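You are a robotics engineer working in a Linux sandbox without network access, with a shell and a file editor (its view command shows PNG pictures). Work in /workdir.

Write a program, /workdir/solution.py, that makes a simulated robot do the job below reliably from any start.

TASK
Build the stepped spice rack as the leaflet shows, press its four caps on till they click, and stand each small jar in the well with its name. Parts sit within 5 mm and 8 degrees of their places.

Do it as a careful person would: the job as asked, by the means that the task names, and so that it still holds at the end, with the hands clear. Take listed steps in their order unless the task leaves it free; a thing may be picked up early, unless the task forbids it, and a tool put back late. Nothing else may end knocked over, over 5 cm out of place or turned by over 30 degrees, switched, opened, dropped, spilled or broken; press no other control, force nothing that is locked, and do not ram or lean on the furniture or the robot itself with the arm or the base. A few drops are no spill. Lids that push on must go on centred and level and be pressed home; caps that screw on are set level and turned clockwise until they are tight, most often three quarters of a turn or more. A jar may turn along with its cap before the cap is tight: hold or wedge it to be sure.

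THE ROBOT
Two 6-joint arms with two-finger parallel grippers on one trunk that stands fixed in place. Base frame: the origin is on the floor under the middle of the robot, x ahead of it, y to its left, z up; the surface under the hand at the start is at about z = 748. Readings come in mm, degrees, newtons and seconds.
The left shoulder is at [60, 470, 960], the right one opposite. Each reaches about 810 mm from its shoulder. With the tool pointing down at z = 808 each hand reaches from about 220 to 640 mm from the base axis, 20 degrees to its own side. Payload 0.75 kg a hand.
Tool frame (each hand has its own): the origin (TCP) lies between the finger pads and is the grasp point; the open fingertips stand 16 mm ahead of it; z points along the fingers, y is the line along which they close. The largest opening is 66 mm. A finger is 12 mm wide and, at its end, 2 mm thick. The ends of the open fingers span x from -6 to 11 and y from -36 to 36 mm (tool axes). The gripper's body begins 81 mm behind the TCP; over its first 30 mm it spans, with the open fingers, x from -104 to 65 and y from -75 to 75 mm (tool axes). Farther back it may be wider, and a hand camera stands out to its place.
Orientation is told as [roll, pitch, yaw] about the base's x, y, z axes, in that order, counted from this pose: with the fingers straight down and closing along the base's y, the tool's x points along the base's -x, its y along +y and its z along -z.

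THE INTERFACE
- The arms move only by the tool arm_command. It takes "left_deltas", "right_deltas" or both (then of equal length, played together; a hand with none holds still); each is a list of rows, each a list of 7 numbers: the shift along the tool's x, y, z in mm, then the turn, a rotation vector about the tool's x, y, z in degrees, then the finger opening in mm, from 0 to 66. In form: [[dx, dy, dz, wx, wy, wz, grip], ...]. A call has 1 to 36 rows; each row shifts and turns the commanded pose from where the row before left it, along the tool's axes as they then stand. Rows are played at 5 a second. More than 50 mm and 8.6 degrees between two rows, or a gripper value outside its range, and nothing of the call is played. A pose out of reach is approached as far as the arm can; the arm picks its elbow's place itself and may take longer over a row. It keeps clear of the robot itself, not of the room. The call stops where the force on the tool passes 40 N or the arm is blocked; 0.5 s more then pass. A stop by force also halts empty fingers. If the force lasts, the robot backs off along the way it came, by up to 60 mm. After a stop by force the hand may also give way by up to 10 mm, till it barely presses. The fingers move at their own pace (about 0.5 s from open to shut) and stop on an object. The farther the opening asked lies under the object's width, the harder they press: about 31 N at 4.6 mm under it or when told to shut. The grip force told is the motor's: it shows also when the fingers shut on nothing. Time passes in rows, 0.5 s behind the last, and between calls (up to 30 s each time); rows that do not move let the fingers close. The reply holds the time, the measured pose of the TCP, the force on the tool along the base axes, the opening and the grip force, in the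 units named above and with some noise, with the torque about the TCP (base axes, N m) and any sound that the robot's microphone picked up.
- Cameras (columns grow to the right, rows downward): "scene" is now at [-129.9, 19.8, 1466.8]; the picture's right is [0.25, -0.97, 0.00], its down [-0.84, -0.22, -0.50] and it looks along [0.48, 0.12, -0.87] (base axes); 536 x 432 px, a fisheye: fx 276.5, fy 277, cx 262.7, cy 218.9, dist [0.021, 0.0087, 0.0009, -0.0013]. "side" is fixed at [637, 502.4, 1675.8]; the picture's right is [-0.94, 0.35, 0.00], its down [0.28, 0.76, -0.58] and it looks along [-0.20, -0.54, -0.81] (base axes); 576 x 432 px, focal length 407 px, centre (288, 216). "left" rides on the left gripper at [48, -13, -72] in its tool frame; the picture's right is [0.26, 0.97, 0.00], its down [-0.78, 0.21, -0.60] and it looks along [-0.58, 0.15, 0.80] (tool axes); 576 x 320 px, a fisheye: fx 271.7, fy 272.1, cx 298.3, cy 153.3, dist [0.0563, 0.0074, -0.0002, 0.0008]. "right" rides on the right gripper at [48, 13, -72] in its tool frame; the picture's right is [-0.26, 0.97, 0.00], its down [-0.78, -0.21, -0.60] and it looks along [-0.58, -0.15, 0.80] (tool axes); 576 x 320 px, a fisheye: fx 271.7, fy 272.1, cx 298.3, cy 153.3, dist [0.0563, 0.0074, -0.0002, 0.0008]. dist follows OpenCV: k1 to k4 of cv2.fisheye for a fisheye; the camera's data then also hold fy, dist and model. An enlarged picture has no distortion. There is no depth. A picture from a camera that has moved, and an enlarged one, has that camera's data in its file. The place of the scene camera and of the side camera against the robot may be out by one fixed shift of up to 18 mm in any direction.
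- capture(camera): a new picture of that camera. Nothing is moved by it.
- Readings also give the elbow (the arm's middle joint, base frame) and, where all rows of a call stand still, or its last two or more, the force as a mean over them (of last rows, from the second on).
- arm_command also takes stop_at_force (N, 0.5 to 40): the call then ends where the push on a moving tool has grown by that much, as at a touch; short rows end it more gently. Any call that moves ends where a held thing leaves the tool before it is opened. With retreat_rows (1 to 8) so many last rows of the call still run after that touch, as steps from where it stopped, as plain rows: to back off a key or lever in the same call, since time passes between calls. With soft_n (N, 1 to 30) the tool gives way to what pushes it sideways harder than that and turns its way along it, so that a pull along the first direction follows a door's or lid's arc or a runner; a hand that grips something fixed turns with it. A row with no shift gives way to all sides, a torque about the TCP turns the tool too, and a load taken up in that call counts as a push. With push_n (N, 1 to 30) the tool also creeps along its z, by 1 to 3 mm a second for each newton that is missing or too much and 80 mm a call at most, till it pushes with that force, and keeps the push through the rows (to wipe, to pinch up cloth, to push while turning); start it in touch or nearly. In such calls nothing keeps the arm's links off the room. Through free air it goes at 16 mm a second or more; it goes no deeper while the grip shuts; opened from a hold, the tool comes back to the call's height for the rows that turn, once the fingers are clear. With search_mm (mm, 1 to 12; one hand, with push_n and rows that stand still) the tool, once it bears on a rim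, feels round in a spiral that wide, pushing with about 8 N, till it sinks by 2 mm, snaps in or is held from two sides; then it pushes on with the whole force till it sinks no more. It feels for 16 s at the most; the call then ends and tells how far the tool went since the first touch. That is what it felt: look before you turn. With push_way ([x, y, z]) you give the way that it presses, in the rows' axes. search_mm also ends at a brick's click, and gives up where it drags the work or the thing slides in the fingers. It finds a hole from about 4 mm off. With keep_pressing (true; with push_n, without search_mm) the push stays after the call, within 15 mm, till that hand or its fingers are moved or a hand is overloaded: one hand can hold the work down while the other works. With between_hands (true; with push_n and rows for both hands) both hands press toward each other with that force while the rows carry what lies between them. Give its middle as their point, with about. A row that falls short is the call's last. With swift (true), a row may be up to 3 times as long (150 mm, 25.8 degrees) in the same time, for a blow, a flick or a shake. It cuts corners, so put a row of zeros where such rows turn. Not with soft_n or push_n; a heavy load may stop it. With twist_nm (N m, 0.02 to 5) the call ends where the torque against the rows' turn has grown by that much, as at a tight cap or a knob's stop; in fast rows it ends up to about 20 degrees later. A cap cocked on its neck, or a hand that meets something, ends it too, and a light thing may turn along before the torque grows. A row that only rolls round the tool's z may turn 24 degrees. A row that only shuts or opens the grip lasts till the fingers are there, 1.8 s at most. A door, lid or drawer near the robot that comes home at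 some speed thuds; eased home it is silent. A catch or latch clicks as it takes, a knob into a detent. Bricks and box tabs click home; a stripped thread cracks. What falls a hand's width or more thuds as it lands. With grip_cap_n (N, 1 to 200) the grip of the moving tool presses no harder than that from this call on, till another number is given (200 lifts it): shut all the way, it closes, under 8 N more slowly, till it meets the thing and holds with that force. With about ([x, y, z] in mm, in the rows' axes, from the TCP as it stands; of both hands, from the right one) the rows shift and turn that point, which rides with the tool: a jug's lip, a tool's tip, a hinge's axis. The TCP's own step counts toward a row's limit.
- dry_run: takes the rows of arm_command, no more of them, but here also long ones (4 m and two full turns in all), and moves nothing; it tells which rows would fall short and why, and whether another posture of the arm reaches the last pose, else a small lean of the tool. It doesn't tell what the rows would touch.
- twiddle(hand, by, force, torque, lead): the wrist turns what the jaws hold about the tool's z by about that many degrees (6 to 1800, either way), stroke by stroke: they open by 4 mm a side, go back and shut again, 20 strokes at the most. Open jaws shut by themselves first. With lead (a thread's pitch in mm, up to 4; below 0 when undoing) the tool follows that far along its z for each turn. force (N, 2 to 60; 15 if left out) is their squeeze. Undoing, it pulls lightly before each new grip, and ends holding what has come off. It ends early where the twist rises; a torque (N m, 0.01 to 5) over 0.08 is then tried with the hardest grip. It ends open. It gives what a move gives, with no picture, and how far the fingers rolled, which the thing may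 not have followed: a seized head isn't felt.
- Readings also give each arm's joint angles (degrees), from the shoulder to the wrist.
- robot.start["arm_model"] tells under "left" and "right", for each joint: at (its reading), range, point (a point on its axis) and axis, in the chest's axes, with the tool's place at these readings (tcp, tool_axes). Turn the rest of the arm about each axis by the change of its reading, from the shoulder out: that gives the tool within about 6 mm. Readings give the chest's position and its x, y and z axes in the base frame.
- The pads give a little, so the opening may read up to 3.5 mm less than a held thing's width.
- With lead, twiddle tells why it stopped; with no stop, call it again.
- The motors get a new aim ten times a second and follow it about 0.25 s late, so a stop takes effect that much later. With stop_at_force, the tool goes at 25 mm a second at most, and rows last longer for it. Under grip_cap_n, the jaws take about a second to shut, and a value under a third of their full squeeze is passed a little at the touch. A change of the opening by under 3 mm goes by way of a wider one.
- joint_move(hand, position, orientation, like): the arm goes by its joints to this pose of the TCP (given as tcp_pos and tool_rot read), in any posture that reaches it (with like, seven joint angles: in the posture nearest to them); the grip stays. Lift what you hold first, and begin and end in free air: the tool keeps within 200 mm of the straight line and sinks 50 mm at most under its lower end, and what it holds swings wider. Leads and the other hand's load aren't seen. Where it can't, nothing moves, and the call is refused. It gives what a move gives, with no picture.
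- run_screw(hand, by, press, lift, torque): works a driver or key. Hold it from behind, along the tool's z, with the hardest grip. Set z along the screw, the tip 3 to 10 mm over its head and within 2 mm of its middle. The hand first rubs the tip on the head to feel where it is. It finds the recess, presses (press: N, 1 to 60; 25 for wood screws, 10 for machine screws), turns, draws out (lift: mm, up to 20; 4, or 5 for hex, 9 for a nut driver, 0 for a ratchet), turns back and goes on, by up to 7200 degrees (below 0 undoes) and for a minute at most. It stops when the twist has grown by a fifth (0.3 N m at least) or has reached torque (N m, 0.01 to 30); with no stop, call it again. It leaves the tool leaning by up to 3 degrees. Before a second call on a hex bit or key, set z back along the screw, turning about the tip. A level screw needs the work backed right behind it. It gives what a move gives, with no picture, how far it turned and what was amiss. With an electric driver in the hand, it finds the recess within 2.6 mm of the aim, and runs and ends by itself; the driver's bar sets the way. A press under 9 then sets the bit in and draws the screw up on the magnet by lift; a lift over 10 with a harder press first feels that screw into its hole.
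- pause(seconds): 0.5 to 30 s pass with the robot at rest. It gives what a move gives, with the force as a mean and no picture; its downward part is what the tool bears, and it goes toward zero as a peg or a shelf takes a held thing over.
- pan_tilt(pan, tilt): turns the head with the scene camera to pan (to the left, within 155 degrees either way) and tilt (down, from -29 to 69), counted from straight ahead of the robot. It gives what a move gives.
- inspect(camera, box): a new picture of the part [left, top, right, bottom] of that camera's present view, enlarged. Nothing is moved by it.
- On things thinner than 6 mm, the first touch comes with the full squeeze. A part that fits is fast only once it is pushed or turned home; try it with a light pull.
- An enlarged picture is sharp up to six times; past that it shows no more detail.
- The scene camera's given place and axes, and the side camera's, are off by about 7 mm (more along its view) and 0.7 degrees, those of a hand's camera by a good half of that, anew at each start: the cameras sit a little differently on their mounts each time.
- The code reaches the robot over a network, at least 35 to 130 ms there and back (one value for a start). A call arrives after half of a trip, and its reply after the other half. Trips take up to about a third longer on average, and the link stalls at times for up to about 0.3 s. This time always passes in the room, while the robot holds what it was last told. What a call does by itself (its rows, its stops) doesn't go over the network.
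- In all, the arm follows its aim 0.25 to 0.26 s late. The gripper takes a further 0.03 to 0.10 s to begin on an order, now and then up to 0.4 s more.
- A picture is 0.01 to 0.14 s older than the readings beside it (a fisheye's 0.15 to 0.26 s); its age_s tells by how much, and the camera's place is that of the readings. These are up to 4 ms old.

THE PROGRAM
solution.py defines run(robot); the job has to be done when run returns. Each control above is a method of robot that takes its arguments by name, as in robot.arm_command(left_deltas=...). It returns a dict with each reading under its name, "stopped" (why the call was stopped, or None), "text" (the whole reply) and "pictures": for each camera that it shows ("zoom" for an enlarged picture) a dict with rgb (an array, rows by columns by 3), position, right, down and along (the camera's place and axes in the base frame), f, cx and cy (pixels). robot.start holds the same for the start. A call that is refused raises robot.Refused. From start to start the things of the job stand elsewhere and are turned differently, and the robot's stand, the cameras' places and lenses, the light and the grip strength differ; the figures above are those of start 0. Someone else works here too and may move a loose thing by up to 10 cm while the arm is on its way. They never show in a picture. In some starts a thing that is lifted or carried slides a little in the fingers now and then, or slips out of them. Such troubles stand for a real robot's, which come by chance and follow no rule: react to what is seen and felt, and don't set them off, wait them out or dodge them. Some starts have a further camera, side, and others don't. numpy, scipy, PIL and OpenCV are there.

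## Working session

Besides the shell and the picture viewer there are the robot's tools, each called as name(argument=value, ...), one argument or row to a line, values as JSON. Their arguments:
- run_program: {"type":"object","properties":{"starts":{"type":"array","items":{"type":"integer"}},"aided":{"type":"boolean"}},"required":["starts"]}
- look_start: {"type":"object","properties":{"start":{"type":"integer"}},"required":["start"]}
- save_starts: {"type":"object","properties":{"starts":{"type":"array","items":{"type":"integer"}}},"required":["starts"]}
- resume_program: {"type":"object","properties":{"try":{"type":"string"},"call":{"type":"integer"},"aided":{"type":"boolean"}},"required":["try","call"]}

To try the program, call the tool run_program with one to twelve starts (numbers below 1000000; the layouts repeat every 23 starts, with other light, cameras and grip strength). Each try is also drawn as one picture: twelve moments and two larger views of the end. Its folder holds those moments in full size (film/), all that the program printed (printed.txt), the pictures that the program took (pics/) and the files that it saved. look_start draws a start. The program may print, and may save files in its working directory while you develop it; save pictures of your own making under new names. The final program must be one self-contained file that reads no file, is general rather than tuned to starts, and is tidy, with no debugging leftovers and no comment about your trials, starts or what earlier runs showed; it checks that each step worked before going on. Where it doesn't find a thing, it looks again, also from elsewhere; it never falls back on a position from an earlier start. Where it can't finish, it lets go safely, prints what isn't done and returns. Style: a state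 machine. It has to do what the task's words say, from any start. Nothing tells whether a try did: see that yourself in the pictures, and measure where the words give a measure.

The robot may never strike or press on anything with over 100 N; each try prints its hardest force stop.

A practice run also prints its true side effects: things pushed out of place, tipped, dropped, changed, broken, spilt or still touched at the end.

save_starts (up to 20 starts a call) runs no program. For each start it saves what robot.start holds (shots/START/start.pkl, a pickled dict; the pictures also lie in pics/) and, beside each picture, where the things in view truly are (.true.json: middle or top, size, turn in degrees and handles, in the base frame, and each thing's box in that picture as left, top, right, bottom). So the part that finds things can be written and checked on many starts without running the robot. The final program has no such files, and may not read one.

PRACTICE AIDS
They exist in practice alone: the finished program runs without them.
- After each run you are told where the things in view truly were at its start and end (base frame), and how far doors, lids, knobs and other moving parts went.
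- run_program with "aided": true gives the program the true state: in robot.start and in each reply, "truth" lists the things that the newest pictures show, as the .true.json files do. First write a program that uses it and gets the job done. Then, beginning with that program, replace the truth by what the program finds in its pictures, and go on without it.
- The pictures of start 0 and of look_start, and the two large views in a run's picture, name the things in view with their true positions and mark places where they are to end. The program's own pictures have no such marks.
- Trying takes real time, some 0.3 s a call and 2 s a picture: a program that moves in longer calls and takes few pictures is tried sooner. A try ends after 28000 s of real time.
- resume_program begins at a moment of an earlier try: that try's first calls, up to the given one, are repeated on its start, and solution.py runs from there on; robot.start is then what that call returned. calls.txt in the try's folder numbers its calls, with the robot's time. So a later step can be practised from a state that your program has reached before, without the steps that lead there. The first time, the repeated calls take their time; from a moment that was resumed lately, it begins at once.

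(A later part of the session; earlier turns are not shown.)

```bash
cd /workdir; cat dev/parts/p10_geometry.py dev/parts/p20_kinematics.py dev/parts/p30_shapes.py dev/parts/p35_kit.py
```

```text
import math

import cv2
import numpy as np
from scipy.spatial import ConvexHull
from scipy.spatial.transform import Rotation

# ----------------------------------------------------------------------------------------------
# Rigid poses (4 x 4 matrices, millimetres)
# ----------------------------------------------------------------------------------------------

UP = np.array([0.0, 0.0, 1.0])
FINGERS_DOWN = np.diag([-1.0, 1.0, -1.0])


def unit(v):
    v = np.asarray(v, float)
    return v / np.maximum(np.linalg.norm(v, axis=-1, keepdims=True), 1e-12)


def length(v):
    return float(np.linalg.norm(v))


def wrap(degrees):
    return (degrees + 180.0) % 360.0 - 180.0


def rotation(vector):
    """Rotation matrix of a rotation vector in degrees."""
    return cv2.Rodrigues(np.radians(np.asarray(vector, float)))[0]


def rotation_vector(matrix):
    return np.degrees(Rotation.from_matrix(matrix).as_rotvec())


def pose(position=(0, 0, 0), axes=None):
    result = np.eye(4)
    result[:3, 3] = position
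    if axes is not None:
        result[:3, :3] = axes
    return result


def flat_pose(x, y, z, yaw):
    return pose((x, y, z), rotation((0, 0, yaw)))


def inverse(frame):
    return pose(-frame[:3, :3].T @ frame[:3, 3], frame[:3, :3].T)


def place(frame, points):
    return np.asarray(points, float) @ frame[:3, :3].T + frame[:3, 3]


def shifted(frame, offset):
    return pose(frame[:3, 3] + offset, frame[:3, :3])


def nudged(frame, twist, centre=None):
    """The frame shifted by twist[:3] and turned by twist[3:] about a centre, in world axes."""
    centre = frame[:3, 3] if centre is None else centre
    turn = rotation(twist[3:])
    return pose(centre + twist[:3] + turn @ (frame[:3, 3] - centre), turn @ frame[:3, :3])


def twist_between(start, end):
    """The twist for which nudged(start, twist) is end."""
    return np.r_[end[:3, 3] - start[:3, 3], rotation_vector(end[:3, :3] @ start[:3, :3].T)]


def yaw_of(frame):
    return math.degrees(math.atan2(frame[1, 0], frame[0, 0]))


def lean_of(frame):
    """Degrees between the frame's z axis and the vertical."""
    return math.degrees(math.acos(np.clip(frame[2, 2], -1.0, 1.0)))


def tool_axes(heading, tilt=0.0):
    """Fingers down, then tilted forward toward the heading; the hand camera trails behind."""
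    return rotation((0, 0, heading)) @ rotation((0, -tilt, 0)) @ FINGERS_DOWN


# ----------------------------------------------------------------------------------------------
# Arm kinematics
# ----------------------------------------------------------------------------------------------

HANDS = ("left", "right")
UPPER_ARM = np.array([60.0, 0.0, 300.0])
FOREARM = 300.0
WRIST_TO_TCP = 200.0
JOINT_LOW = np.array([-170.0, -100.0, 6.0, -170.0, -100.0, -170.0])
JOINT_HIGH = np.array([170.0, 68.0, 174.0, 170.0, 122.0, 170.0])


def about_y(degrees):
    c, s = math.cos(math.radians(degrees)), math.sin(math.radians(degrees))
    return np.array([[c, 0.0, s], [0.0, 1.0, 0.0], [-s, 0.0, c]])


def about_z(degrees):
    c, s = math.cos(math.radians(degrees)), math.sin(math.radians(degrees))
    return np.array([[c, -s, 0.0], [s, c, 0.0], [0.0, 0.0, 1.0]])


class Linkage:
    """One arm: waist, shoulder, elbow, forearm roll, wrist pitch and tool roll, in degrees."""

    def __init__(self, shoulder, mirrored):
        self.shoulder = np.asarray(shoulder, float)
        self.sign = -1.0 if mirrored else 1.0

    def chain(self, q):
        """Tool pose, a point on each joint's axis, and each axis."""
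        s = self.sign
        waist = about_z(s * q[0])
        upper = waist @ about_y(q[1])
        fore = upper @ about_y(q[2])
        rolled = fore @ about_z(s * q[3])
        hand = rolled @ about_y(q[4])
        elbow = self.shoulder + upper @ UPPER_ARM
        wrist = elbow + FOREARM * fore[:, 2]
        tool = pose(wrist + WRIST_TO_TCP * hand[:, 2], hand @ about_z(s * q[5]))
        points = np.array([self.shoulder, self.shoulder, elbow, wrist, wrist, wrist])
        axes = np.array([s * UP, waist[:, 1], waist[:, 1], s * fore[:, 2], rolled[:, 1],
                         s * hand[:, 2]])
        return tool, points, axes

    def forward(self, q):
        return self.chain(q)[0]

    def jacobian(self, q, point=None):
        """Twist (mm, degrees) of a point that rides with the tool, for one degree of each joint."""
        tool, points, axes = self.chain(q)
        point = tool[:3, 3] if point is None else point
        return np.vstack([np.radians(np.cross(axes, point - points)).T, axes.T])

    def weight(self, q):
        """Torque of the arm's own weight on each joint, in N m."""
        tool, points, axes = self.chain(q)
        centres = ((points[1] + points[2]) / 2, 0.45 * points[2] + 0.55 * points[3],
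                   place(tool, (-10.0, 0.0, -120.0)))
        torque = np.zeros(6)
        for centre, newtons, joints in zip(centres, (7.8, 6.9, 8.8), (2, 3, 6)):
            lever = (centre - points[:joints]) / 1000.0
            torque[:joints] += newtons * (lever[:, 0] * axes[:joints, 1]
                                          - lever[:, 1] * axes[:joints, 0])
        return torque

    def solve(self, tool):
        """Joint angles of the elbow-up posture for one pose or many; NaN where out of reach."""
        reach = tool[..., :3, 3] - WRIST_TO_TCP * tool[..., :3, 2] - self.shoulder
        span, upper = np.linalg.norm(reach, axis=-1), length(UPPER_ARM)
        span = np.where((span > 60.0) & (span < upper + FOREARM), span, np.nan)
        azimuth = np.arctan2(reach[..., 1], reach[..., 0])
        slope = np.arctan2(np.hypot(reach[..., 0], reach[..., 1]), reach[..., 2])
        bend = np.arccos((span**2 - upper**2 - FOREARM**2) / (2 * upper * FOREARM))
        rise = np.arccos((span**2 + upper**2 - FOREARM**2) / (2 * span * upper))
        crook, dip = math.atan2(UPPER_ARM[0], UPPER_ARM[2]), slope - rise + bend
        out = np.stack([np.cos(azimuth), np.sin(azimuth), 0.0 * azimuth], axis=-1)
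        sine, cosine = np.sin(dip)[..., None], np.cos(dip)[..., None]
        forearm = np.stack([cosine * out - sine * UP, np.cross(UP, out), sine * out + cosine * UP],
                           axis=-2)
        wrist = forearm @ tool[..., :3, :3]
        pitch = np.arccos(np.clip(wrist[..., 2, 2], -1.0, 1.0))
        twist = np.arctan2(wrist[..., 1, 2], wrist[..., 0, 2])
        roll = np.arctan2(wrist[..., 2, 1], -wrist[..., 2, 0])
        s = self.sign
        return np.degrees(np.stack([s * azimuth, slope - rise - crook, bend + crook, s * twist,
                                    pitch, s * roll], axis=-1))


# ----------------------------------------------------------------------------------------------
# Shapes: convex solids (for sight lines and clearance) and the outlines that a camera sees
# ----------------------------------------------------------------------------------------------

class Shape:
    """A body made of boxes, convex hulls and solids of revolution about z, in its own frame."""

    def __init__(self):
        self.boxes, self.drums, self.hulls = [], [], []
        self.lines, self.rings, self.turned = [], [], []

    def box(self, low, high, outlined=True):
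        low, high = np.array(low, float), np.array(high, float)
        self.boxes.append((low, high))
        if outlined:
            self.prism([(low[0], low[2]), (high[0], low[2]), (high[0], high[2]),
                        (low[0], high[2])], low[1], high[1])
        return self

    def prism(self, profile, near, far):
        """Outline of an (x, z) profile drawn out along y."""
        for y in (near, far):
            self.loop([(x, y, z) for x, z in profile])
        self.lines += [(np.array([x, near, z]), np.array([x, far, z])) for x, z in profile]
        return self

    def loop(self, corners):
        corners = np.array(corners, float)
        self.lines += list(zip(corners, np.roll(corners, -1, axis=0)))
        return self

    def drum(self, x, y, radius, bottom, top):
        self.drums.append((x, y, radius, bottom, top))
        return self

    def hull(self, points):
        self.hulls.append(np.unique(ConvexHull(points).equations.round(6), axis=0))
        return self

    def ring(self, x, y, z, radius):
        self.rings.append((np.array([x, y, z], float), radius))
        return self

    def lathe(self, x, y, profile):
        """Silhouette of a (radius, z) profile, given from the bottom up."""
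        self.turned += [(np.array([x, y, 0.0]), a, b) for a, b in zip(profile, profile[1:])]
        return self

    def bounds(self):
        lows = [low for low, _ in self.boxes] + [(x - r, y - r, z) for x, y, r, z, _ in self.drums]
        highs = [top for _, top in self.boxes] + [(x + r, y + r, z) for x, y, r, _, z in self.drums]
        return np.min(lows, axis=0), np.max(highs, axis=0)

    def outline(self, eye, focal, pitch):
        """Points about pitch pixels apart on all edges, and half the edge piece at each."""
        lines = list(self.lines)
        for centre, (r0, z0), (r1, z1) in self.turned:
            seen = eye - centre
            distance = math.hypot(seen[0], seen[1])
            facing = (r0 + (seen[2] - z0) * (r1 - r0) / (z1 - z0)) / max(distance, 1e-6)
            if abs(facing) < 1.0:
                for side in (-1.0, 1.0):
                    angle = math.atan2(seen[1], seen[0]) + side * math.acos(facing)
                    out = np.array([math.cos(angle), math.sin(angle), 0.0])
                    lines.append((centre + r0 * out + z0 * UP, centre + r1 * out + z1 * UP))
        points, halves = [], []
        for a, b in lines:
            ends = [np.linalg.norm(p - eye) for p in (a, (a + b) / 2, b)]
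            count = int(np.clip(round(length(b - a) * focal / np.mean(ends) / pitch), 1, 60))
            points.append(a + np.outer((np.arange(count) + 0.5) / count, b - a))
            halves.append(np.tile((b - a) * 0.38 / count, (count, 1)))
        for centre, radius in self.rings:
            pixels = radius * focal / length(centre - eye)
            count = int(np.clip(2 * math.pi * pixels / pitch, 10, 48))
            angle = np.arange(count) * 2 * math.pi / count
            out = np.c_[np.cos(angle), np.sin(angle), np.zeros(count)]
            half = radius * min(2.4 / count, math.sqrt(0.5 / pixels))
            points.append(centre + radius * out)
            halves.append(np.cross(UP, out) * half)
        if not points:
            return np.zeros((0, 3)), np.zeros((0, 3))
        return np.vstack(points), np.vstack(halves)

    def blocks(self, eye, points, margin):
        """Whether the solids, grown by margin, cut each sight line from the eye to a point."""
        ray = points - eye
        ray = np.where(np.abs(ray) < 1e-9, 1e-9, ray)
        hit = np.zeros(len(points), bool)
        for low, high in self.boxes:
            t0, t1 = (low - margin - eye) / ray, (high + margin - eye) / ray
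            enter, leave = np.minimum(t0, t1).max(axis=1), np.maximum(t0, t1).min(axis=1)
            hit |= (enter < leave) & (enter < 1.0) & (leave > 0.0)
        for faces in self.hulls:
            rate = ray @ faces[:, :3].T + 1e-12
            t = (margin - faces[:, :3] @ eye - faces[:, 3]) / rate
            enter = np.where(rate < 0.0, t, -np.inf).max(axis=1)
            leave = np.where(rate > 0.0, t, np.inf).min(axis=1)
            hit |= (enter < leave) & (enter < 1.0) & (leave > 0.0)
        for x, y, radius, bottom, top in self.drums:
            offset = eye[:2] - (x, y)
            a, b = (ray[:, :2] ** 2).sum(axis=1), ray[:, :2] @ offset
            root = b * b - a * (offset @ offset - (radius + margin) ** 2)
            width = np.sqrt(np.maximum(root, 0.0))
            t0, t1 = (bottom - margin - eye[2]) / ray[:, 2], (top + margin - eye[2]) / ray[:, 2]
            enter = np.maximum((-b - width) / a, np.minimum(t0, t1))
            leave = np.minimum((-b + width) / a, np.maximum(t0, t1))
            hit |= (root > 0.0) & (enter < leave) & (enter < 1.0) & (leave > 0.0)
        return hit

    def distance(self, points):
        """Signed distance from each point to the solids."""
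        nearest = np.full(len(points), np.inf)
        gaps = [np.maximum(low - points, points - high) for low, high in self.boxes]
        gaps += [np.c_[np.hypot(points[:, 0] - x, points[:, 1] - y) - radius,
                       np.maximum(bottom - points[:, 2], points[:, 2] - top)]
                 for x, y, radius, bottom, top in self.drums]
        for gap in gaps:
            outside = np.sqrt((np.maximum(gap, 0.0) ** 2).sum(axis=1))
            nearest = np.minimum(nearest, outside + np.minimum(gap.max(axis=1), 0.0))
        return nearest


class Body:
    """A shape at a pose."""

    def __init__(self, shape, frame, name=""):
        self.shape, self.frame, self.name = shape, frame, name

    @property
    def position(self):
        return self.frame[:3, 3]


# ----------------------------------------------------------------------------------------------
# The kit. Each part's origin is the middle of its underside. In the finished rack x runs from
# the front to the back and y to the left.
# ----------------------------------------------------------------------------------------------

BOARD_THICKNESS = 12.0
PLINTH_HEIGHT, GROOVE_DEPTH = 20.0, 12.0
SIDE_Y = 145.0
LOW_PEG, HIGH_PEG = (-42.4, 30.0), (21.0, 78.0)
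PEG_HEIGHT = 24.0
SHELF_THICKNESS, WELL_DEPTH, WELL_PITCH = 14.0, 8.0, 51.0
RAIL_SEAT = (63.5, 105.0)
JAR_RADIUS, JAR_HEIGHT = 20.0, 70.0
CAP_RADIUS, CAP_HEIGHT = 9.0, 18.0


def plinth_shape():
    shape = Shape().box((-88, -162, 0), (88, 162, PLINTH_HEIGHT))
    for y in (SIDE_Y, -SIDE_Y):
        shape.loop([(x, y + across, PLINTH_HEIGHT) for x, across in
                    ((-75.6, -5.5), (75.6, -5.5), (75.6, 5.5), (-75.6, 5.5))])
    return shape


def side_shape():
    low, high = LOW_PEG[1], HIGH_PEG[1]
    shape = Shape().prism([(-75, 0), (75, 0), (75, 125), (69, 125), (69, 115), (58, 115), (58, 125),
                           (52, 125), (52, high), (-10, high), (-10, low), (-75, low)], -5, 5)
    for front, back, top in ((-75, 75, low), (-10, 75, high), (52, 75, 115), (52, 58, 125),
                             (69, 75, 125)):
        shape.box((front, -5, 0), (back, 5, top), outlined=False)
    for x, z in (LOW_PEG, HIGH_PEG):
        shape.drum(x, 0, 4.0, z, z + PEG_HEIGHT - 0.5).ring(x, 0, z + PEG_HEIGHT - 0.2, 3.5)
        shape.lathe(x, 0, [(4.0, z), (4.0, z + PEG_HEIGHT - 1.0)])
    return shape


def shelf_shape():
    shape = Shape().box((-28, -156, 0), (28, 156, SHELF_THICKNESS))
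    for well in range(-2, 3):
        shape.ring(0, well * WELL_PITCH, SHELF_THICKNESS, 21.0)
    for y in (SIDE_Y, -SIDE_Y):
        shape.ring(0, y, SHELF_THICKNESS, 4.5)
    return shape


def rail_shape():
    inner, outer = SIDE_Y - 5.8, SIDE_Y + 5.8
    shape = Shape()
    for near, far, bottom in ((-158, 158, 10), (-inner, inner, 0), (outer, 158, 0),
                              (-158, -outer, 0)):
        shape.box((-5, near, bottom), (5, far, 20), outlined=False)
    half = [(inner, 0), (inner, 10), (outer, 10), (outer, 0), (158, 0), (158, 20)]
    profile = half + [(-y, z) for y, z in reversed(half)]
    for x in (-5, 5):
        shape.loop([(x, y, z) for y, z in profile])
    shape.lines += [(np.array([-5.0, y, z]), np.array([5.0, y, z])) for y, z in profile]
    return shape


def jar_shape():
    glass, lid = 18.6, 55.5
    shape = Shape().drum(0, 0, glass, 0, lid).drum(0, 0, JAR_RADIUS, lid, JAR_HEIGHT)
    for z, radius in ((JAR_HEIGHT, JAR_RADIUS), (JAR_HEIGHT, 17.6), (lid, JAR_RADIUS), (1, glass)):
        shape.ring(0, 0, z, radius)
    shape.lathe(0, 0, [(glass, 2), (glass, lid - 6.0)])
    return shape.lathe(0, 0, [(JAR_RADIUS, lid), (JAR_RADIUS, JAR_HEIGHT)])


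def cap_shape():
    shoulder, crown = 14.0, 6.0
    shape = Shape().drum(0, 0, CAP_RADIUS, 0, shoulder).drum(0, 0, crown, 0, CAP_HEIGHT)
    shape.ring(0, 0, CAP_HEIGHT, crown).ring(0, 0, 0, CAP_RADIUS)
    return shape.lathe(0, 0, [(CAP_RADIUS, 0), (CAP_RADIUS, shoulder), (crown, CAP_HEIGHT)])


SHAPES = {"plinth": plinth_shape(), "side": side_shape(), "shelf": shelf_shape(),
          "rail": rail_shape(), "jar": jar_shape(), "cap": cap_shape(),
          "holder": Shape().box((-30, 5.6, 0), (30, 16, 13)).box((-30, -16, 0), (30, -5.6, 13))}


class Part(Body):
    """A thing of the job. A loose one may be anywhere; a mounted one rides with the plinth."""

    def __init__(self, kind, frame, name=""):
        super().__init__(SHAPES[kind], frame, name or kind)
        self.kind = kind
        self.mounted = False

    @property
    def round(self):
        return self.kind in ("jar", "cap")

    @property
    def middle(self):
        return place(self.frame, np.mean(self.shape.bounds(), axis=0))

    def scatter(self, shift, turn):
        """Spread of the pose in world axes, without the idle spin of a round part."""
        scatter = spread(shift, turn)
        if self.round:
            scatter[3:] -= np.outer(self.frame[:3, 2], self.frame[:3, 2]) @ scatter[3:]
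        return np.where(np.abs(scatter) > 1e-6, scatter, 0.0)
```

```bash
cd /workdir; cat dev/parts/p40_fitting.py dev/parts/p45_gripper.py
```

```text
# ----------------------------------------------------------------------------------------------
# Pictures, and the fitting of known outlines to the edges in them
# ----------------------------------------------------------------------------------------------

class View:
    """One picture with its lens; frame is the camera's pose (x right, y down, z ahead)."""

    def __init__(self, picture, frame=None):
        self.rgb = np.ascontiguousarray(picture["rgb"][:, :, :3])
        self.height, self.width = self.rgb.shape[:2]
        self.focal = np.array([picture["f"], picture.get("fy", picture["f"])], float)
        self.centre = np.array([picture["cx"], picture["cy"]], float)
        self.fisheye = picture["dist"] if picture.get("model") == "fisheye" else None
        if self.fisheye is None:
            self.centre -= 0.5
        axes = np.array([picture["right"], picture["down"], picture["along"]], float).T
        left, _, right = np.linalg.svd(axes)
        self.told = pose(picture["position"], left @ right)
        self.frame = self.told if frame is None else frame
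        self.tone = cv2.GaussianBlur(np.log(self.rgb.astype(np.float32) + 24.0), (0, 0), 0.7)
        self.screens = []

    @property
    def position(self):
        return self.frame[:3, 3]

    def project(self, points):
        local = (np.asarray(points, float) - self.position) @ self.frame[:3, :3]
        if self.fisheye is None:
            flat = local[..., :2] / np.maximum(local[..., 2:], 1e-3)
        else:
            radius = np.maximum(np.linalg.norm(local[..., :2], axis=-1, keepdims=True), 1e-9)
            angle = np.arctan2(radius, local[..., 2:])
            bent = angle * np.polyval([*self.fisheye[::-1], 1.0], angle**2)
            flat = local[..., :2] * bent / radius
        return flat * self.focal + self.centre

    def rays(self, pixels):
        """World directions through pixels of an enlarged picture."""
        flat = (np.asarray(pixels, float) - self.centre) / self.focal
        return unit(np.concatenate([flat, np.ones_like(flat[..., :1])], -1) @ self.frame[:3, :3].T)

    def on_level(self, pixels, z):
        rays = self.rays(pixels)
        return self.position + rays * (z - self.position[2]) / rays[..., 2:]

    def inside(self, pixels, border=3.0):
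        return ((pixels[..., 0] > border) & (pixels[..., 0] < self.width - 1 - border)
                & (pixels[..., 1] > border) & (pixels[..., 1] < self.height - 1 - border))

    def sees(self, points, bodies, margin=-0.25):
        """Which points are in the picture and hidden by no body."""
        seen = self.inside(self.project(points))
        for body, grown in [(b, margin) for b in bodies] + self.screens:
            if seen.any():
                into = inverse(body.frame)
                seen[seen] = ~body.shape.blocks(place(into, self.position),
                                                place(into, points[seen]), grown)
        return seen

    def sample(self, image, pixels):
        grid = np.asarray(pixels, np.float32)
        flat = grid.reshape(-1, grid.shape[-2], 2) if grid.ndim > 2 else grid[None]
        values = cv2.remap(image, flat, None, cv2.INTER_LINEAR, borderMode=cv2.BORDER_REPLICATE)
        return values.reshape(grid.shape[:-1] + image.shape[2:])


def spread(shift=0.0, turn=0.0):
    """Six standard deviations as a matrix that maps unit normal numbers to a twist."""
    return np.diag(np.r_[np.broadcast_to(shift, 3), np.broadcast_to(turn, 3)].astype(float))


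def own_spread(frame, shift=0.0, turn=0.0):
    """As spread, along the frame's own axes."""
    return np.kron(np.eye(2), frame[:3, :3]) @ spread(shift, turn)


class Unknown:
    """One rigid displacement to be found, shared by some bodies or views."""

    def __init__(self, members, scatter, centre=None):
        self.members = members if isinstance(members, list) else [members]
        self.scatter = scatter[:, np.abs(scatter).max(axis=0) > 0.0]
        self.centre = self.members[0].position.copy() if centre is None else np.array(centre)
        self.twist = np.zeros(6)
        self.covariance = self.scatter @ self.scatter.T


class Fit:
    """Moves bodies and cameras until the bodies' outlines lie on edges in the pictures."""

    PITCH = 14.0
    EDGE_CONTRAST = 0.03
    EDGE_NOISE = 0.6

    def __init__(self, views, bodies, unknowns, screens=()):
        self.views, self.bodies, self.unknowns = views, bodies, unknowns
        self.screens = list(bodies) + list(screens)
        self.origin = {m: m.frame for u in unknowns for m in u.members}
        stops = np.cumsum([0] + [u.scatter.shape[1] for u in unknowns])
        self.slots = [slice(a, b) for a, b in zip(stops, stops[1:])]
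        self.state = np.zeros(stops[-1])
        self.covariance = np.eye(stops[-1])
        self.owner, self.matched = np.zeros(0, int), np.zeros(0, bool)
        self.random = np.random.default_rng(0)

    def apply(self, state):
        self.state = state
        for member, frame in self.origin.items():
            member.frame = frame
        for unknown, slot in zip(self.unknowns, self.slots):
            unknown.twist = unknown.scatter @ state[slot]
            for member in unknown.members:
                member.frame = nudged(member.frame, unknown.twist, unknown.centre)

    def probes(self, view):
        """Visible outline pieces: pixel, half length, normal, slope by state, and body."""
        points, halves, owner = [], [], []
        for index, body in enumerate(self.bodies):
            eye = place(inverse(body.frame), view.position)
            local, half = body.shape.outline(eye, view.focal[0], self.PITCH)
            points.append(place(body.frame, local))
            halves.append(half @ body.frame[:3, :3].T)
            owner.append(np.full(len(local), index))
        points, halves, owner = np.vstack(points), np.vstack(halves), np.concatenate(owner)
        keep = view.inside(view.project(points))
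        points, halves, owner = points[keep], halves[keep], owner[keep]
        ends = np.vstack([points - halves, points + halves])
        keep = view.sees(ends, self.screens).reshape(2, -1).all(axis=0)
        points, halves, owner = points[keep], halves[keep], owner[keep]
        pixels = view.project(points)
        along = view.project(points + halves) - pixels
        normal = unit(along[:, ::-1] * (1.0, -1.0))
        gain = np.stack([((view.project(points + step) - pixels) * normal).sum(axis=1) * 100.0
                         for step in np.eye(3) * 0.01], axis=1)
        slope = np.zeros((len(points), len(self.state)))
        for unknown, slot in zip(self.unknowns, self.slots):
            share = np.array([b in unknown.members for b in self.bodies], float)[owner]
            share -= view in unknown.members
            lever = np.radians(np.cross(points - unknown.centre - unknown.twist[:3], gain))
            slope[:, slot] = share[:, None] * (np.c_[gain, lever] @ unknown.scatter)
        keep = np.linalg.norm(along, axis=1) > 0.7
        return pixels[keep], along[keep], normal[keep], slope[keep], owner[keep]

    def measure(self, reach=None):
        """Edge strength across every visible piece of outline, up to reach pixels away."""
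        found = [(view, *self.probes(view)) for view in self.views]
        slope = np.vstack([f[4] for f in found])
        self.owner = np.concatenate([f[5] for f in found])
        self.matched = np.zeros(len(slope), bool)
        if len(slope) < 6:
            return None, None
        if reach is None:
            reach = int(np.clip(2.8 * np.percentile(np.linalg.norm(slope, axis=1), 85), 6, 110))
        across = np.arange(-reach - 1.0, reach + 2.0)[None, None, :, None]
        lengthwise = np.linspace(-1.0, 1.0, 7)[None, :, None, None]
        strengths = []
        for view, pixels, along, normal, _, _ in found:
            if len(pixels):
                grid = (pixels[:, None, None] + lengthwise * along[:, None, None]
                        + across * normal[:, None, None])
                profile = view.sample(view.tone, grid).mean(axis=1)
                step = np.sqrt((((profile[:, 2:] - profile[:, :-2]) / 2) ** 2).mean(axis=2))
                strengths.append(step * view.inside(grid[:, 3, 1:-1], 1.0))
        return slope, np.vstack(strengths)

    def peaks(self, strength):
        """Merit of each local maximum of edge strength (else zero) and its exact offset."""
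        before, here, after = strength[:, :-2], strength[:, 1:-1], strength[:, 2:]
        sharp = here - 0.7 * cv2.blur(strength, (9, 1))[:, 1:-1]
        merit = np.where((here >= before) & (here > after) & (sharp > 0.002),
                         sharp / (np.abs(sharp) + self.EDGE_CONTRAST / 3), 0.0)
        shift = 0.5 * (before - after) / np.minimum(before - 2 * here + after, -1e-9)
        middle = (merit.shape[1] - 1) // 2
        return merit, np.arange(-middle, middle + 1) + np.clip(shift, -0.5, 0.5)

    def search(self, starts):
        """Wide search: many trial displacements, each drawn onto ever nearer edges."""
        slope, strength = self.measure()
        if slope is None:
            return
        merit, offset = self.peaks(strength)
        rows, middle = np.arange(len(slope)), (merit.shape[1] - 1) // 2
        gap = np.arange(-middle, middle + 1)[:, None] - np.arange(-middle, middle + 1)
        trials = np.vstack([np.zeros((1, len(self.state))),
                            self.random.normal(0.0, 1.1, (starts, len(self.state))) - self.state])
        first = min(max(middle / 6.0, 1.5), 9.0)
        for width, survivors in zip(np.geomspace(first, 1.0, 5), (120, 60, 30, 12, 1)):
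            bell = np.exp(-0.5 * (gap / width) ** 2)
            mass = merit**2 @ bell
            pull = (merit**2 * offset) @ bell / np.maximum(mass, 1e-9)
            value = mass / (0.35 + mass)
            for refine in range(4):
                moved = trials @ slope.T
                at = np.clip(np.rint(moved).astype(int) + middle, 0, 2 * middle)
                weight = value[rows, at] * (np.abs(moved) <= middle)
                score = weight.sum(axis=1) - 0.5 * ((trials + self.state) ** 2).sum(axis=1)
                keep = np.argsort(-score)[:survivors if refine == 3 else 200]
                trials, moved, at, weight = trials[keep], moved[keep], at[keep], weight[keep]
                if refine < 3:
                    weight = weight / width**2
                    normal = np.einsum("tp,pi,pj->tij", weight, slope, slope, optimize=True)
                    push = (weight * (pull[rows, at] - moved)) @ slope - trials - self.state
                    normal += np.eye(len(self.state))
                    trials = trials + 1.5 * np.linalg.solve(normal, push[..., None])[..., 0]
        self.apply(self.state + trials[0])

    def polish(self, widths):
        """Weighted least squares on the nearest edges."""
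        slope, strength = self.measure(6)
        if slope is None:
            return
        merit, offset = self.peaks(strength)
        rows, change = np.arange(len(slope)), np.zeros(len(self.state))
        for width in widths:
            miss = offset - (slope @ change)[:, None]
            worth = merit * np.exp(-0.5 * (miss / width) ** 2)
            best = worth.argmax(axis=1)
            miss, weight = miss[rows, best], worth[rows, best] / self.EDGE_NOISE**2
            normal = (slope.T * weight) @ slope + np.eye(len(change))
            change += np.linalg.solve(normal, slope.T @ (weight * miss) - self.state - change)
        self.matched = (np.abs(miss) < 1.2) & (merit[rows, best] > 0.3)
        self.covariance = np.linalg.inv(normal)
        self.apply(self.state + change)

    def run(self, starts=1500):
        if starts:
            self.search(starts)
        self.polish((2.5, 2.0, 1.5, 1.2))
        self.polish((1.2, 1.0, 0.9))
        for unknown, slot in zip(self.unknowns, self.slots):
            unknown.covariance = unknown.scatter @ self.covariance[slot, slot] @ unknown.scatter.T
        return self

    def undo(self):
        self.apply(np.zeros(len(self.state)))

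    def support(self, body=None):
        """The share of the visible outline that lies on edges, and how many pieces do."""
        chosen = self.matched if body is None else self.matched[
            self.owner == self.bodies.index(body)]
        return (float(chosen.mean()) if len(chosen) else 0.0), int(chosen.sum())


# ----------------------------------------------------------------------------------------------
# The gripper's form, in tool axes
# ----------------------------------------------------------------------------------------------

FULL_OPENING = 66.0
FINGERTIP = 16.5
FINGER_SECTIONS = np.array([  # depth behind the tip, x from, x to, y from, y to
    (0.0, -1.0, 10.5, 0.0, 2.0), (16.0, -6.5, 13.0, 0.0, 8.2), (45.0, -17.0, 18.0, 0.0, 20.0),
    (64.0, -25.0, 30.0, 0.0, 27.0), (92.0, -25.0, 30.0, 0.0, 27.0)])
HAND_BOXES = (((-36, -75, -112), (30, 75, -77)), ((28, -32, -100), (66, 32, -67)),
              ((-114, -25, -140), (-60, 25, -86)), ((-62, -25, -130), (-30, 25, -90)),
              ((-40, -40, -240), (40, 40, -112)))


def finger_points(opening, depths, across=2):
    """Points around both fingers at these depths behind the tips: (finger, depth, point, xyz)."""
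    depths = np.asarray(depths, float)
    x0, x1, y0, y1 = (np.interp(depths, FINGER_SECTIONS[:, 0], column)
                      for column in FINGER_SECTIONS.T[1:])
    points = np.array([[np.c_[x, side * (opening / 2 + y), FINGERTIP - depths]
                        for x in np.linspace(x0, x1, across) for y in (y0, y1)]
                       for side in (1, -1)])
    return points.transpose(0, 2, 1, 3)


def box_points(low, high, pitch):
    """Points about pitch apart on the faces of a box."""
    ticks = [np.linspace(a, b, math.ceil((b - a) / pitch) + 1) for a, b in zip(low, high)]
    grid = np.stack(np.meshgrid(*ticks), axis=-1).reshape(-1, 3)
    return grid[((grid == low) | (grid == high)).any(axis=1)]


def gripper_shape(opening, boxes):
    shape = Shape()
    for finger in finger_points(opening, FINGER_SECTIONS[:, 0]):
        for near, far in zip(finger, finger[1:]):
            shape.hull(np.vstack([near, far]))
    for low, high in boxes:
        shape.box(low, high, outlined=False)
    return shape
```

```bash
cd /workdir; cat dev/parts/p50_arm.py dev/parts/p60_world.py
```

```text
# ----------------------------------------------------------------------------------------------
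# Arms: calibration against what the hand camera sees, and moves that allow for sag and friction
# ----------------------------------------------------------------------------------------------

class Bumped(Exception):
    """A move was stopped before its end."""


class Calibration:
    """Maps an arm's joint readings to where its tool and its camera truly are."""

    JOINTS, BASE, SAG, MOUNT = slice(0, 6), slice(6, 12), slice(12, 18), slice(18, 24)
    PRIOR = np.array([1.2, 2.0, 2.0, 2.5, 2.5, 2.5, 10.0, 10.0, 4.0, 0.3, 0.3, 0.5,
                      1e-3, 0.06, 0.1, 0.6, 0.6, 1e-3, 3.5, 3.5, 3.5, 0.45, 0.45, 0.45])
    NOISE = np.diag(np.array([0.45, 0.45, 0.45, 0.12, 0.12, 0.12]) ** 2)

    def __init__(self, linkage, mount):
        self.linkage, self.mount = linkage, mount
        self.values = np.zeros(len(self.PRIOR))
        self.covariance = np.diag(self.PRIOR**2)
        self.sightings = []
        self.local = np.zeros(6)

    def offsets(self, q):
        return self.values[self.JOINTS] + self.values[self.SAG] * self.linkage.weight(q)

    def modelled(self, q):
        return nudged(self.linkage.forward(q + self.offsets(q)), self.values[self.BASE],
                      self.linkage.shoulder)

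    def tool(self, q):
        return nudged(self.modelled(q), self.local)

    def camera(self, tool):
        return tool @ nudged(self.mount, self.values[self.MOUNT])

    def rough_joints(self, tools):
        """Joint angles for many poses at once, without the small terms."""
        base = nudged(np.eye(4), self.values[self.BASE], self.linkage.shoulder)
        return self.linkage.solve(inverse(base) @ tools) - self.values[self.JOINTS]

    def joints(self, tool):
        """The readings at which the tool is at this pose; NaN if it is out of reach."""
        q = self.rough_joints(nudged(tool, -self.local))
        return q - self.values[self.SAG] * self.linkage.weight(q)

    def slope(self, q):
        """The camera's modelled pose, and its twist for a unit of each value."""
        tool = self.modelled(q)
        camera = self.camera(tool)
        joints = self.linkage.jacobian(q + self.offsets(q), camera[:3, 3])
        base = np.eye(6)
        base[:3, 3:] = np.radians(np.cross(np.eye(3), camera[:3, 3] - self.linkage.shoulder)).T
        return camera, np.hstack([joints, base, joints * self.linkage.weight(q),
                                  np.kron(np.eye(2), tool[:3, :3])])

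    def doubt(self, q):
        """Covariance of the camera's pose at these readings."""
        slope = self.slope(q)[1]
        return slope @ self.covariance @ slope.T + 2.0 * self.NOISE

    def learn(self, q, camera, information):
        """Adds a measured camera pose and fits all values anew."""
        weight = np.linalg.inv(np.linalg.inv(information + 1e-6 * np.eye(6)) + self.NOISE)
        self.sightings.append((q, camera, weight))
        del self.sightings[12:-24]
        for _ in range(2):
            normal, push = np.diag(self.PRIOR**-2), -self.values / self.PRIOR**2
            for readings, seen, weight in self.sightings:
                expected, slope = self.slope(readings)
                miss = twist_between(expected, seen)
                if len(self.sightings) > 4:
                    weight = weight / math.sqrt(1.0 + miss @ weight @ miss / 20.0)
                normal += slope.T @ weight @ slope
                push += slope.T @ weight @ miss
            self.covariance = np.linalg.inv(normal)
            self.values = self.values + self.covariance @ push
        tool = camera @ inverse(self.camera(np.eye(4)))
        self.local = twist_between(self.modelled(q), tool)


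class Arm:
    """One arm with its gripper. Poses are true ones, in the frame of the head camera's survey."""

    GIVE = np.array([0.14, 0.14, 0.13, 0.55, 0.45, 0.55])
    FRICTION = np.array([0.12, 0.10, 0.33, 0.12, 0.12, 0.12])
    LOADED_FRICTION = np.array([0.0, 0.09, 0.0, 0.0, 0.0, 0.0])
    ROWS_PER_CALL = 36

    def __init__(self, robot, hand):
        self.robot, self.hand = robot, hand
        self.side = 1.0 if hand == "left" else -1.0
        shoulder = np.add(robot.start["arm_model"][hand]["point"][1], robot.start["chest position"])
        self.linkage = Linkage(shoulder, hand == "left")
        self.read(robot.start)
        self.aim = self.reading
        self.opening = FULL_OPENING
        self.bias = np.zeros((2, 6))
        self.held, self.grasp = None, None
        told = View(robot.start["pictures"][hand]).told
        self.calibration = Calibration(self.linkage, inverse(self.reading) @ told)

    def read(self, reply):
        turn = Rotation.from_euler("xyz", reply[self.hand + "_tool_rot"], degrees=True)
        self.reading = pose(reply[self.hand + "_tcp_pos"], turn.as_matrix() @ FINGERS_DOWN)
        self.q = self.linkage.solve(self.reading)
        self.width = reply[self.hand + "_width"]
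        self.force = np.array(reply[self.hand + "_wrist_force"])
        self.reply = reply

    @property
    def tool(self):
        return self.calibration.tool(self.q)

    def screens(self):
        """The arm as bodies that hide things from other cameras, each with a margin."""
        points = self.linkage.chain(self.q)[1]
        found = [(Body(gripper_shape(self.width, HAND_BOXES), self.tool), 3.0)]
        for start, end in zip(points[1:3], points[2:4]):
            axes = Rotation.align_vectors(end - start, UP)[0].as_matrix()
            link = Shape().drum(0, 0, 45.0, -40.0, length(end - start) + 40.0)
            found.append((Body(link, pose(start, axes)), 10.0))
        return found

    def lead(self, q, way):
        """How far the command must run ahead of joints that move this way."""
        weight = self.linkage.weight(q)
        friction = self.FRICTION + self.LOADED_FRICTION * np.abs(weight)
        return np.sign(way) * friction - self.GIVE * weight + self.bias[(way > 0) * 1, range(6)]

    def swing(self, q):
        """A free move by the joints; afterwards the commanded pose is known exactly."""
        aim = self.linkage.forward(q + self.lead(q, q - self.q))
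        angles = Rotation.from_matrix(aim[:3, :3] @ FINGERS_DOWN).as_euler("xyz", degrees=True)
        self.read(self.robot.joint_move(hand=self.hand, position=aim[:3, 3].tolist(),
                                        orientation=angles.tolist(),
                                        like=np.insert(q, 2, 0.0).tolist()))
        self.aim = aim

    def play(self, aims, **options):
        """Sends commanded poses as rows, split where a step is too long."""
        rows = []
        for aim in aims:
            twist = twist_between(self.aim, aim)
            count = math.ceil(max(length(twist[:3]) / 49.0, length(twist[3:]) / 8.4, 1e-6))
            for stop in [nudged(self.aim, twist * k / count) for k in range(1, count)] + [aim]:
                step = inverse(self.aim) @ stop
                rows.append([*step[:3, 3].tolist(), *rotation_vector(step[:3, :3]).tolist(),
                             float(self.opening)])
                self.aim = stop
        for first in range(0, len(rows), self.ROWS_PER_CALL):
            deltas = {self.hand + "_deltas": rows[first:first + self.ROWS_PER_CALL]}
            self.read(self.robot.arm_command(**deltas, **options))
            if self.reply["stopped"]:
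                self.aim = self.reading
                raise Bumped(self.reply["stopped"])

    def follow(self, path, push=None, **options):
        """Moves through joint readings, a row each. A push (N, world axes) grows along the way."""
        q, lead, aims = self.q, self.linkage.solve(self.aim) - self.q, []
        pushes = np.zeros((len(path), 3)) if push is None else np.broadcast_to(push, (len(path), 3))
        for target, force in zip(path, pushes):
            way = target - q
            share = np.clip(np.abs(way) / 0.08, 0.0, 1.0)
            lead = lead + share * (self.lead(target, way) - lead)
            torque = np.degrees(force @ self.linkage.jacobian(target)[:3]) / 1000.0
            aims.append(self.linkage.forward(target + lead + self.GIVE * torque))
            q = target
        self.play(aims, **options)
        miss = self.linkage.solve(self.aim) - self.q - self.lead(self.q, way)
        if push is None and np.abs(miss).max() < 1.5:
            self.bias[(way > 0) * 1, range(6)] += 0.2 * miss * (np.abs(way) > 0.08)

    def path(self, start, end, stride):
        """Joint readings along the straight line between two tool poses, easing in at its end."""
        twist = twist_between(start, end)
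        rows = max(length(twist[:3]) / stride, length(twist[3:]) / 6.0, 1e-6)
        shares = list(np.arange(1, math.ceil(rows) + 1) / math.ceil(rows))
        if rows > 0.5:
            shares.insert(-1, 1.0 - 0.2 / math.ceil(rows))
        return [self.calibration.joints(nudged(start, twist * share)) for share in shares]

    def move(self, tool, stride=20.0, **options):
        """A straight move, at about stride millimetres a row."""
        self.follow(self.path(self.tool, tool, stride), **options)

    def grip(self, opening, rows=1, **options):
        self.opening = opening
        self.play([self.aim] * rows, **options)


# ----------------------------------------------------------------------------------------------
# What is known of the bench, kept up to date by looking
# ----------------------------------------------------------------------------------------------

class Head:
    """The scene camera, which stays turned to the bench."""

    def __init__(self, robot):
        self.robot = robot
        robot.pan_tilt(pan=0.0, tilt=48.0)
        self.wide = View(robot.capture(camera="scene")["pictures"]["scene"])
        self.correction = np.eye(4)

    def zoom(self, point, radius):
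        view = View(enlarge(self.robot, "scene", self.wide, point, radius))
        view.frame = self.correction @ view.told
        return view


def enlarge(robot, camera, wide, point, radius):
    """An enlarged picture of a square within the camera's view, around a ball."""
    size = np.array([wide.width, wide.height])
    half = radius * wide.focal[0] / length(point - wide.position)
    half = int(np.clip(half, wide.width / 12.0, wide.height / 2.0))
    centre = np.clip(wide.project(point).round().astype(int), half, size - half)
    box = [*(centre - half).tolist(), *(centre + half).tolist()]
    return robot.inspect(camera=camera, box=box)["pictures"]["zoom"]


class World:
    def __init__(self, robot):
        self.robot = robot
        self.arms = [Arm(robot, hand) for hand in HANDS]
        self.head = Head(robot)
        self.parts = []
        self.plinth = None

    def rack(self):
        return [part for part in self.parts if part.mounted]

    def head_view(self, point, radius):
        view = self.head.zoom(point, radius)
        view.screens = [screen for arm in self.arms for screen in arm.screens()]
        return view

    def hand_view(self, arm):
        """A picture of the hand camera at its calibrated pose."""
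        calibration = arm.calibration
        view = View(self.robot.capture(camera=arm.hand)["pictures"][arm.hand])
        arm.q = arm.linkage.solve(view.told @ inverse(calibration.mount))
        view.frame = calibration.camera(arm.tool)
        unsure = math.sqrt(calibration.covariance.diagonal()[calibration.MOUNT][:3].max())
        view.screens = [(Body(gripper_shape(arm.width, HAND_BOXES[:1]), arm.tool), 0.7 + unsure)]
        if arm.held:
            arm.held.frame = arm.tool @ inverse(arm.grasp)
        return view

    def look(self, arm, sought=(), shift=(1, 1, 0.5), turn=(0.3, 0.3, 0.5), slip=1.0, head=None):
        """Measures the camera, the held part and the sought parts together."""
        view = self.hand_view(arm)
        views = [view] + ([self.head_view(*head)] if head else [])
        prior = arm.calibration.doubt(arm.q)
        held = [arm.held] if arm.held else []
        camera = Unknown([view] + held, np.linalg.cholesky(prior))
        unknowns = [camera]
        if held:
            scatter = own_spread(arm.tool, np.multiply((1.5, 0.6, 1.5), slip),
                                 np.multiply((0.8, 2.0, 0.8), slip))
            unknowns.append(Unknown(held, scatter, arm.tool[:3, 3]))
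        if sought:
            unknowns.append(Unknown(list(sought), sought[0].scatter(shift, turn)))
        near = [p for p in self.parts if length(p.middle - view.position) < 520.0]
        wide = np.trace(prior[:3, :3]) > 25.0
        fit = Fit(views, near, unknowns).run(6000 if wide else 600)
        share, count = fit.support()
        fit.good = share > 0.55 and count > 25
        if not fit.good:
            fit.undo()
            return fit
        information = np.linalg.inv(camera.covariance) - np.linalg.inv(prior)
        arm.calibration.learn(arm.q, view.frame, information)
        if held:
            arm.grasp = inverse(arm.held.frame) @ arm.tool
        return fit

    def calibrate(self, arm, spots, count=8):
        """Looks at known parts from the poses that teach most about the arm."""
        options = []
        for spot in spots:
            for heading in range(-180, 180, 30):
                for tilt in (-25, 0, 25):
                    axes = tool_axes(heading, tilt)
                    q = arm.calibration.joints(pose(spot - 190.0 * axes[:, 2] + 50.0 * axes[:, 0], axes))
                    if comfortable(q):
                        options.append(q)
        for _ in range(count):
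            def gain(q):
                doubt = arm.calibration.doubt(q)
                return np.linalg.slogdet(doubt)[1] - 0.004 * np.abs(q - arm.q).max()
            q = options.pop(int(np.argmax([gain(q) for q in options])))
            rows = math.ceil(np.abs(q - arm.q).max() / 6.0)
            arm.follow(np.linspace(arm.q, q, rows + 1)[1:])
            yield self.look(arm)


def comfortable(q):
    low = np.array([-120.0, -60.0, 24.0, -150.0, 14.0, -165.0])
    high = np.array([150.0, 66.0, 150.0, 150.0, 118.0, 165.0])
    return ((q > low) & (q < high)).all(axis=-1)
```

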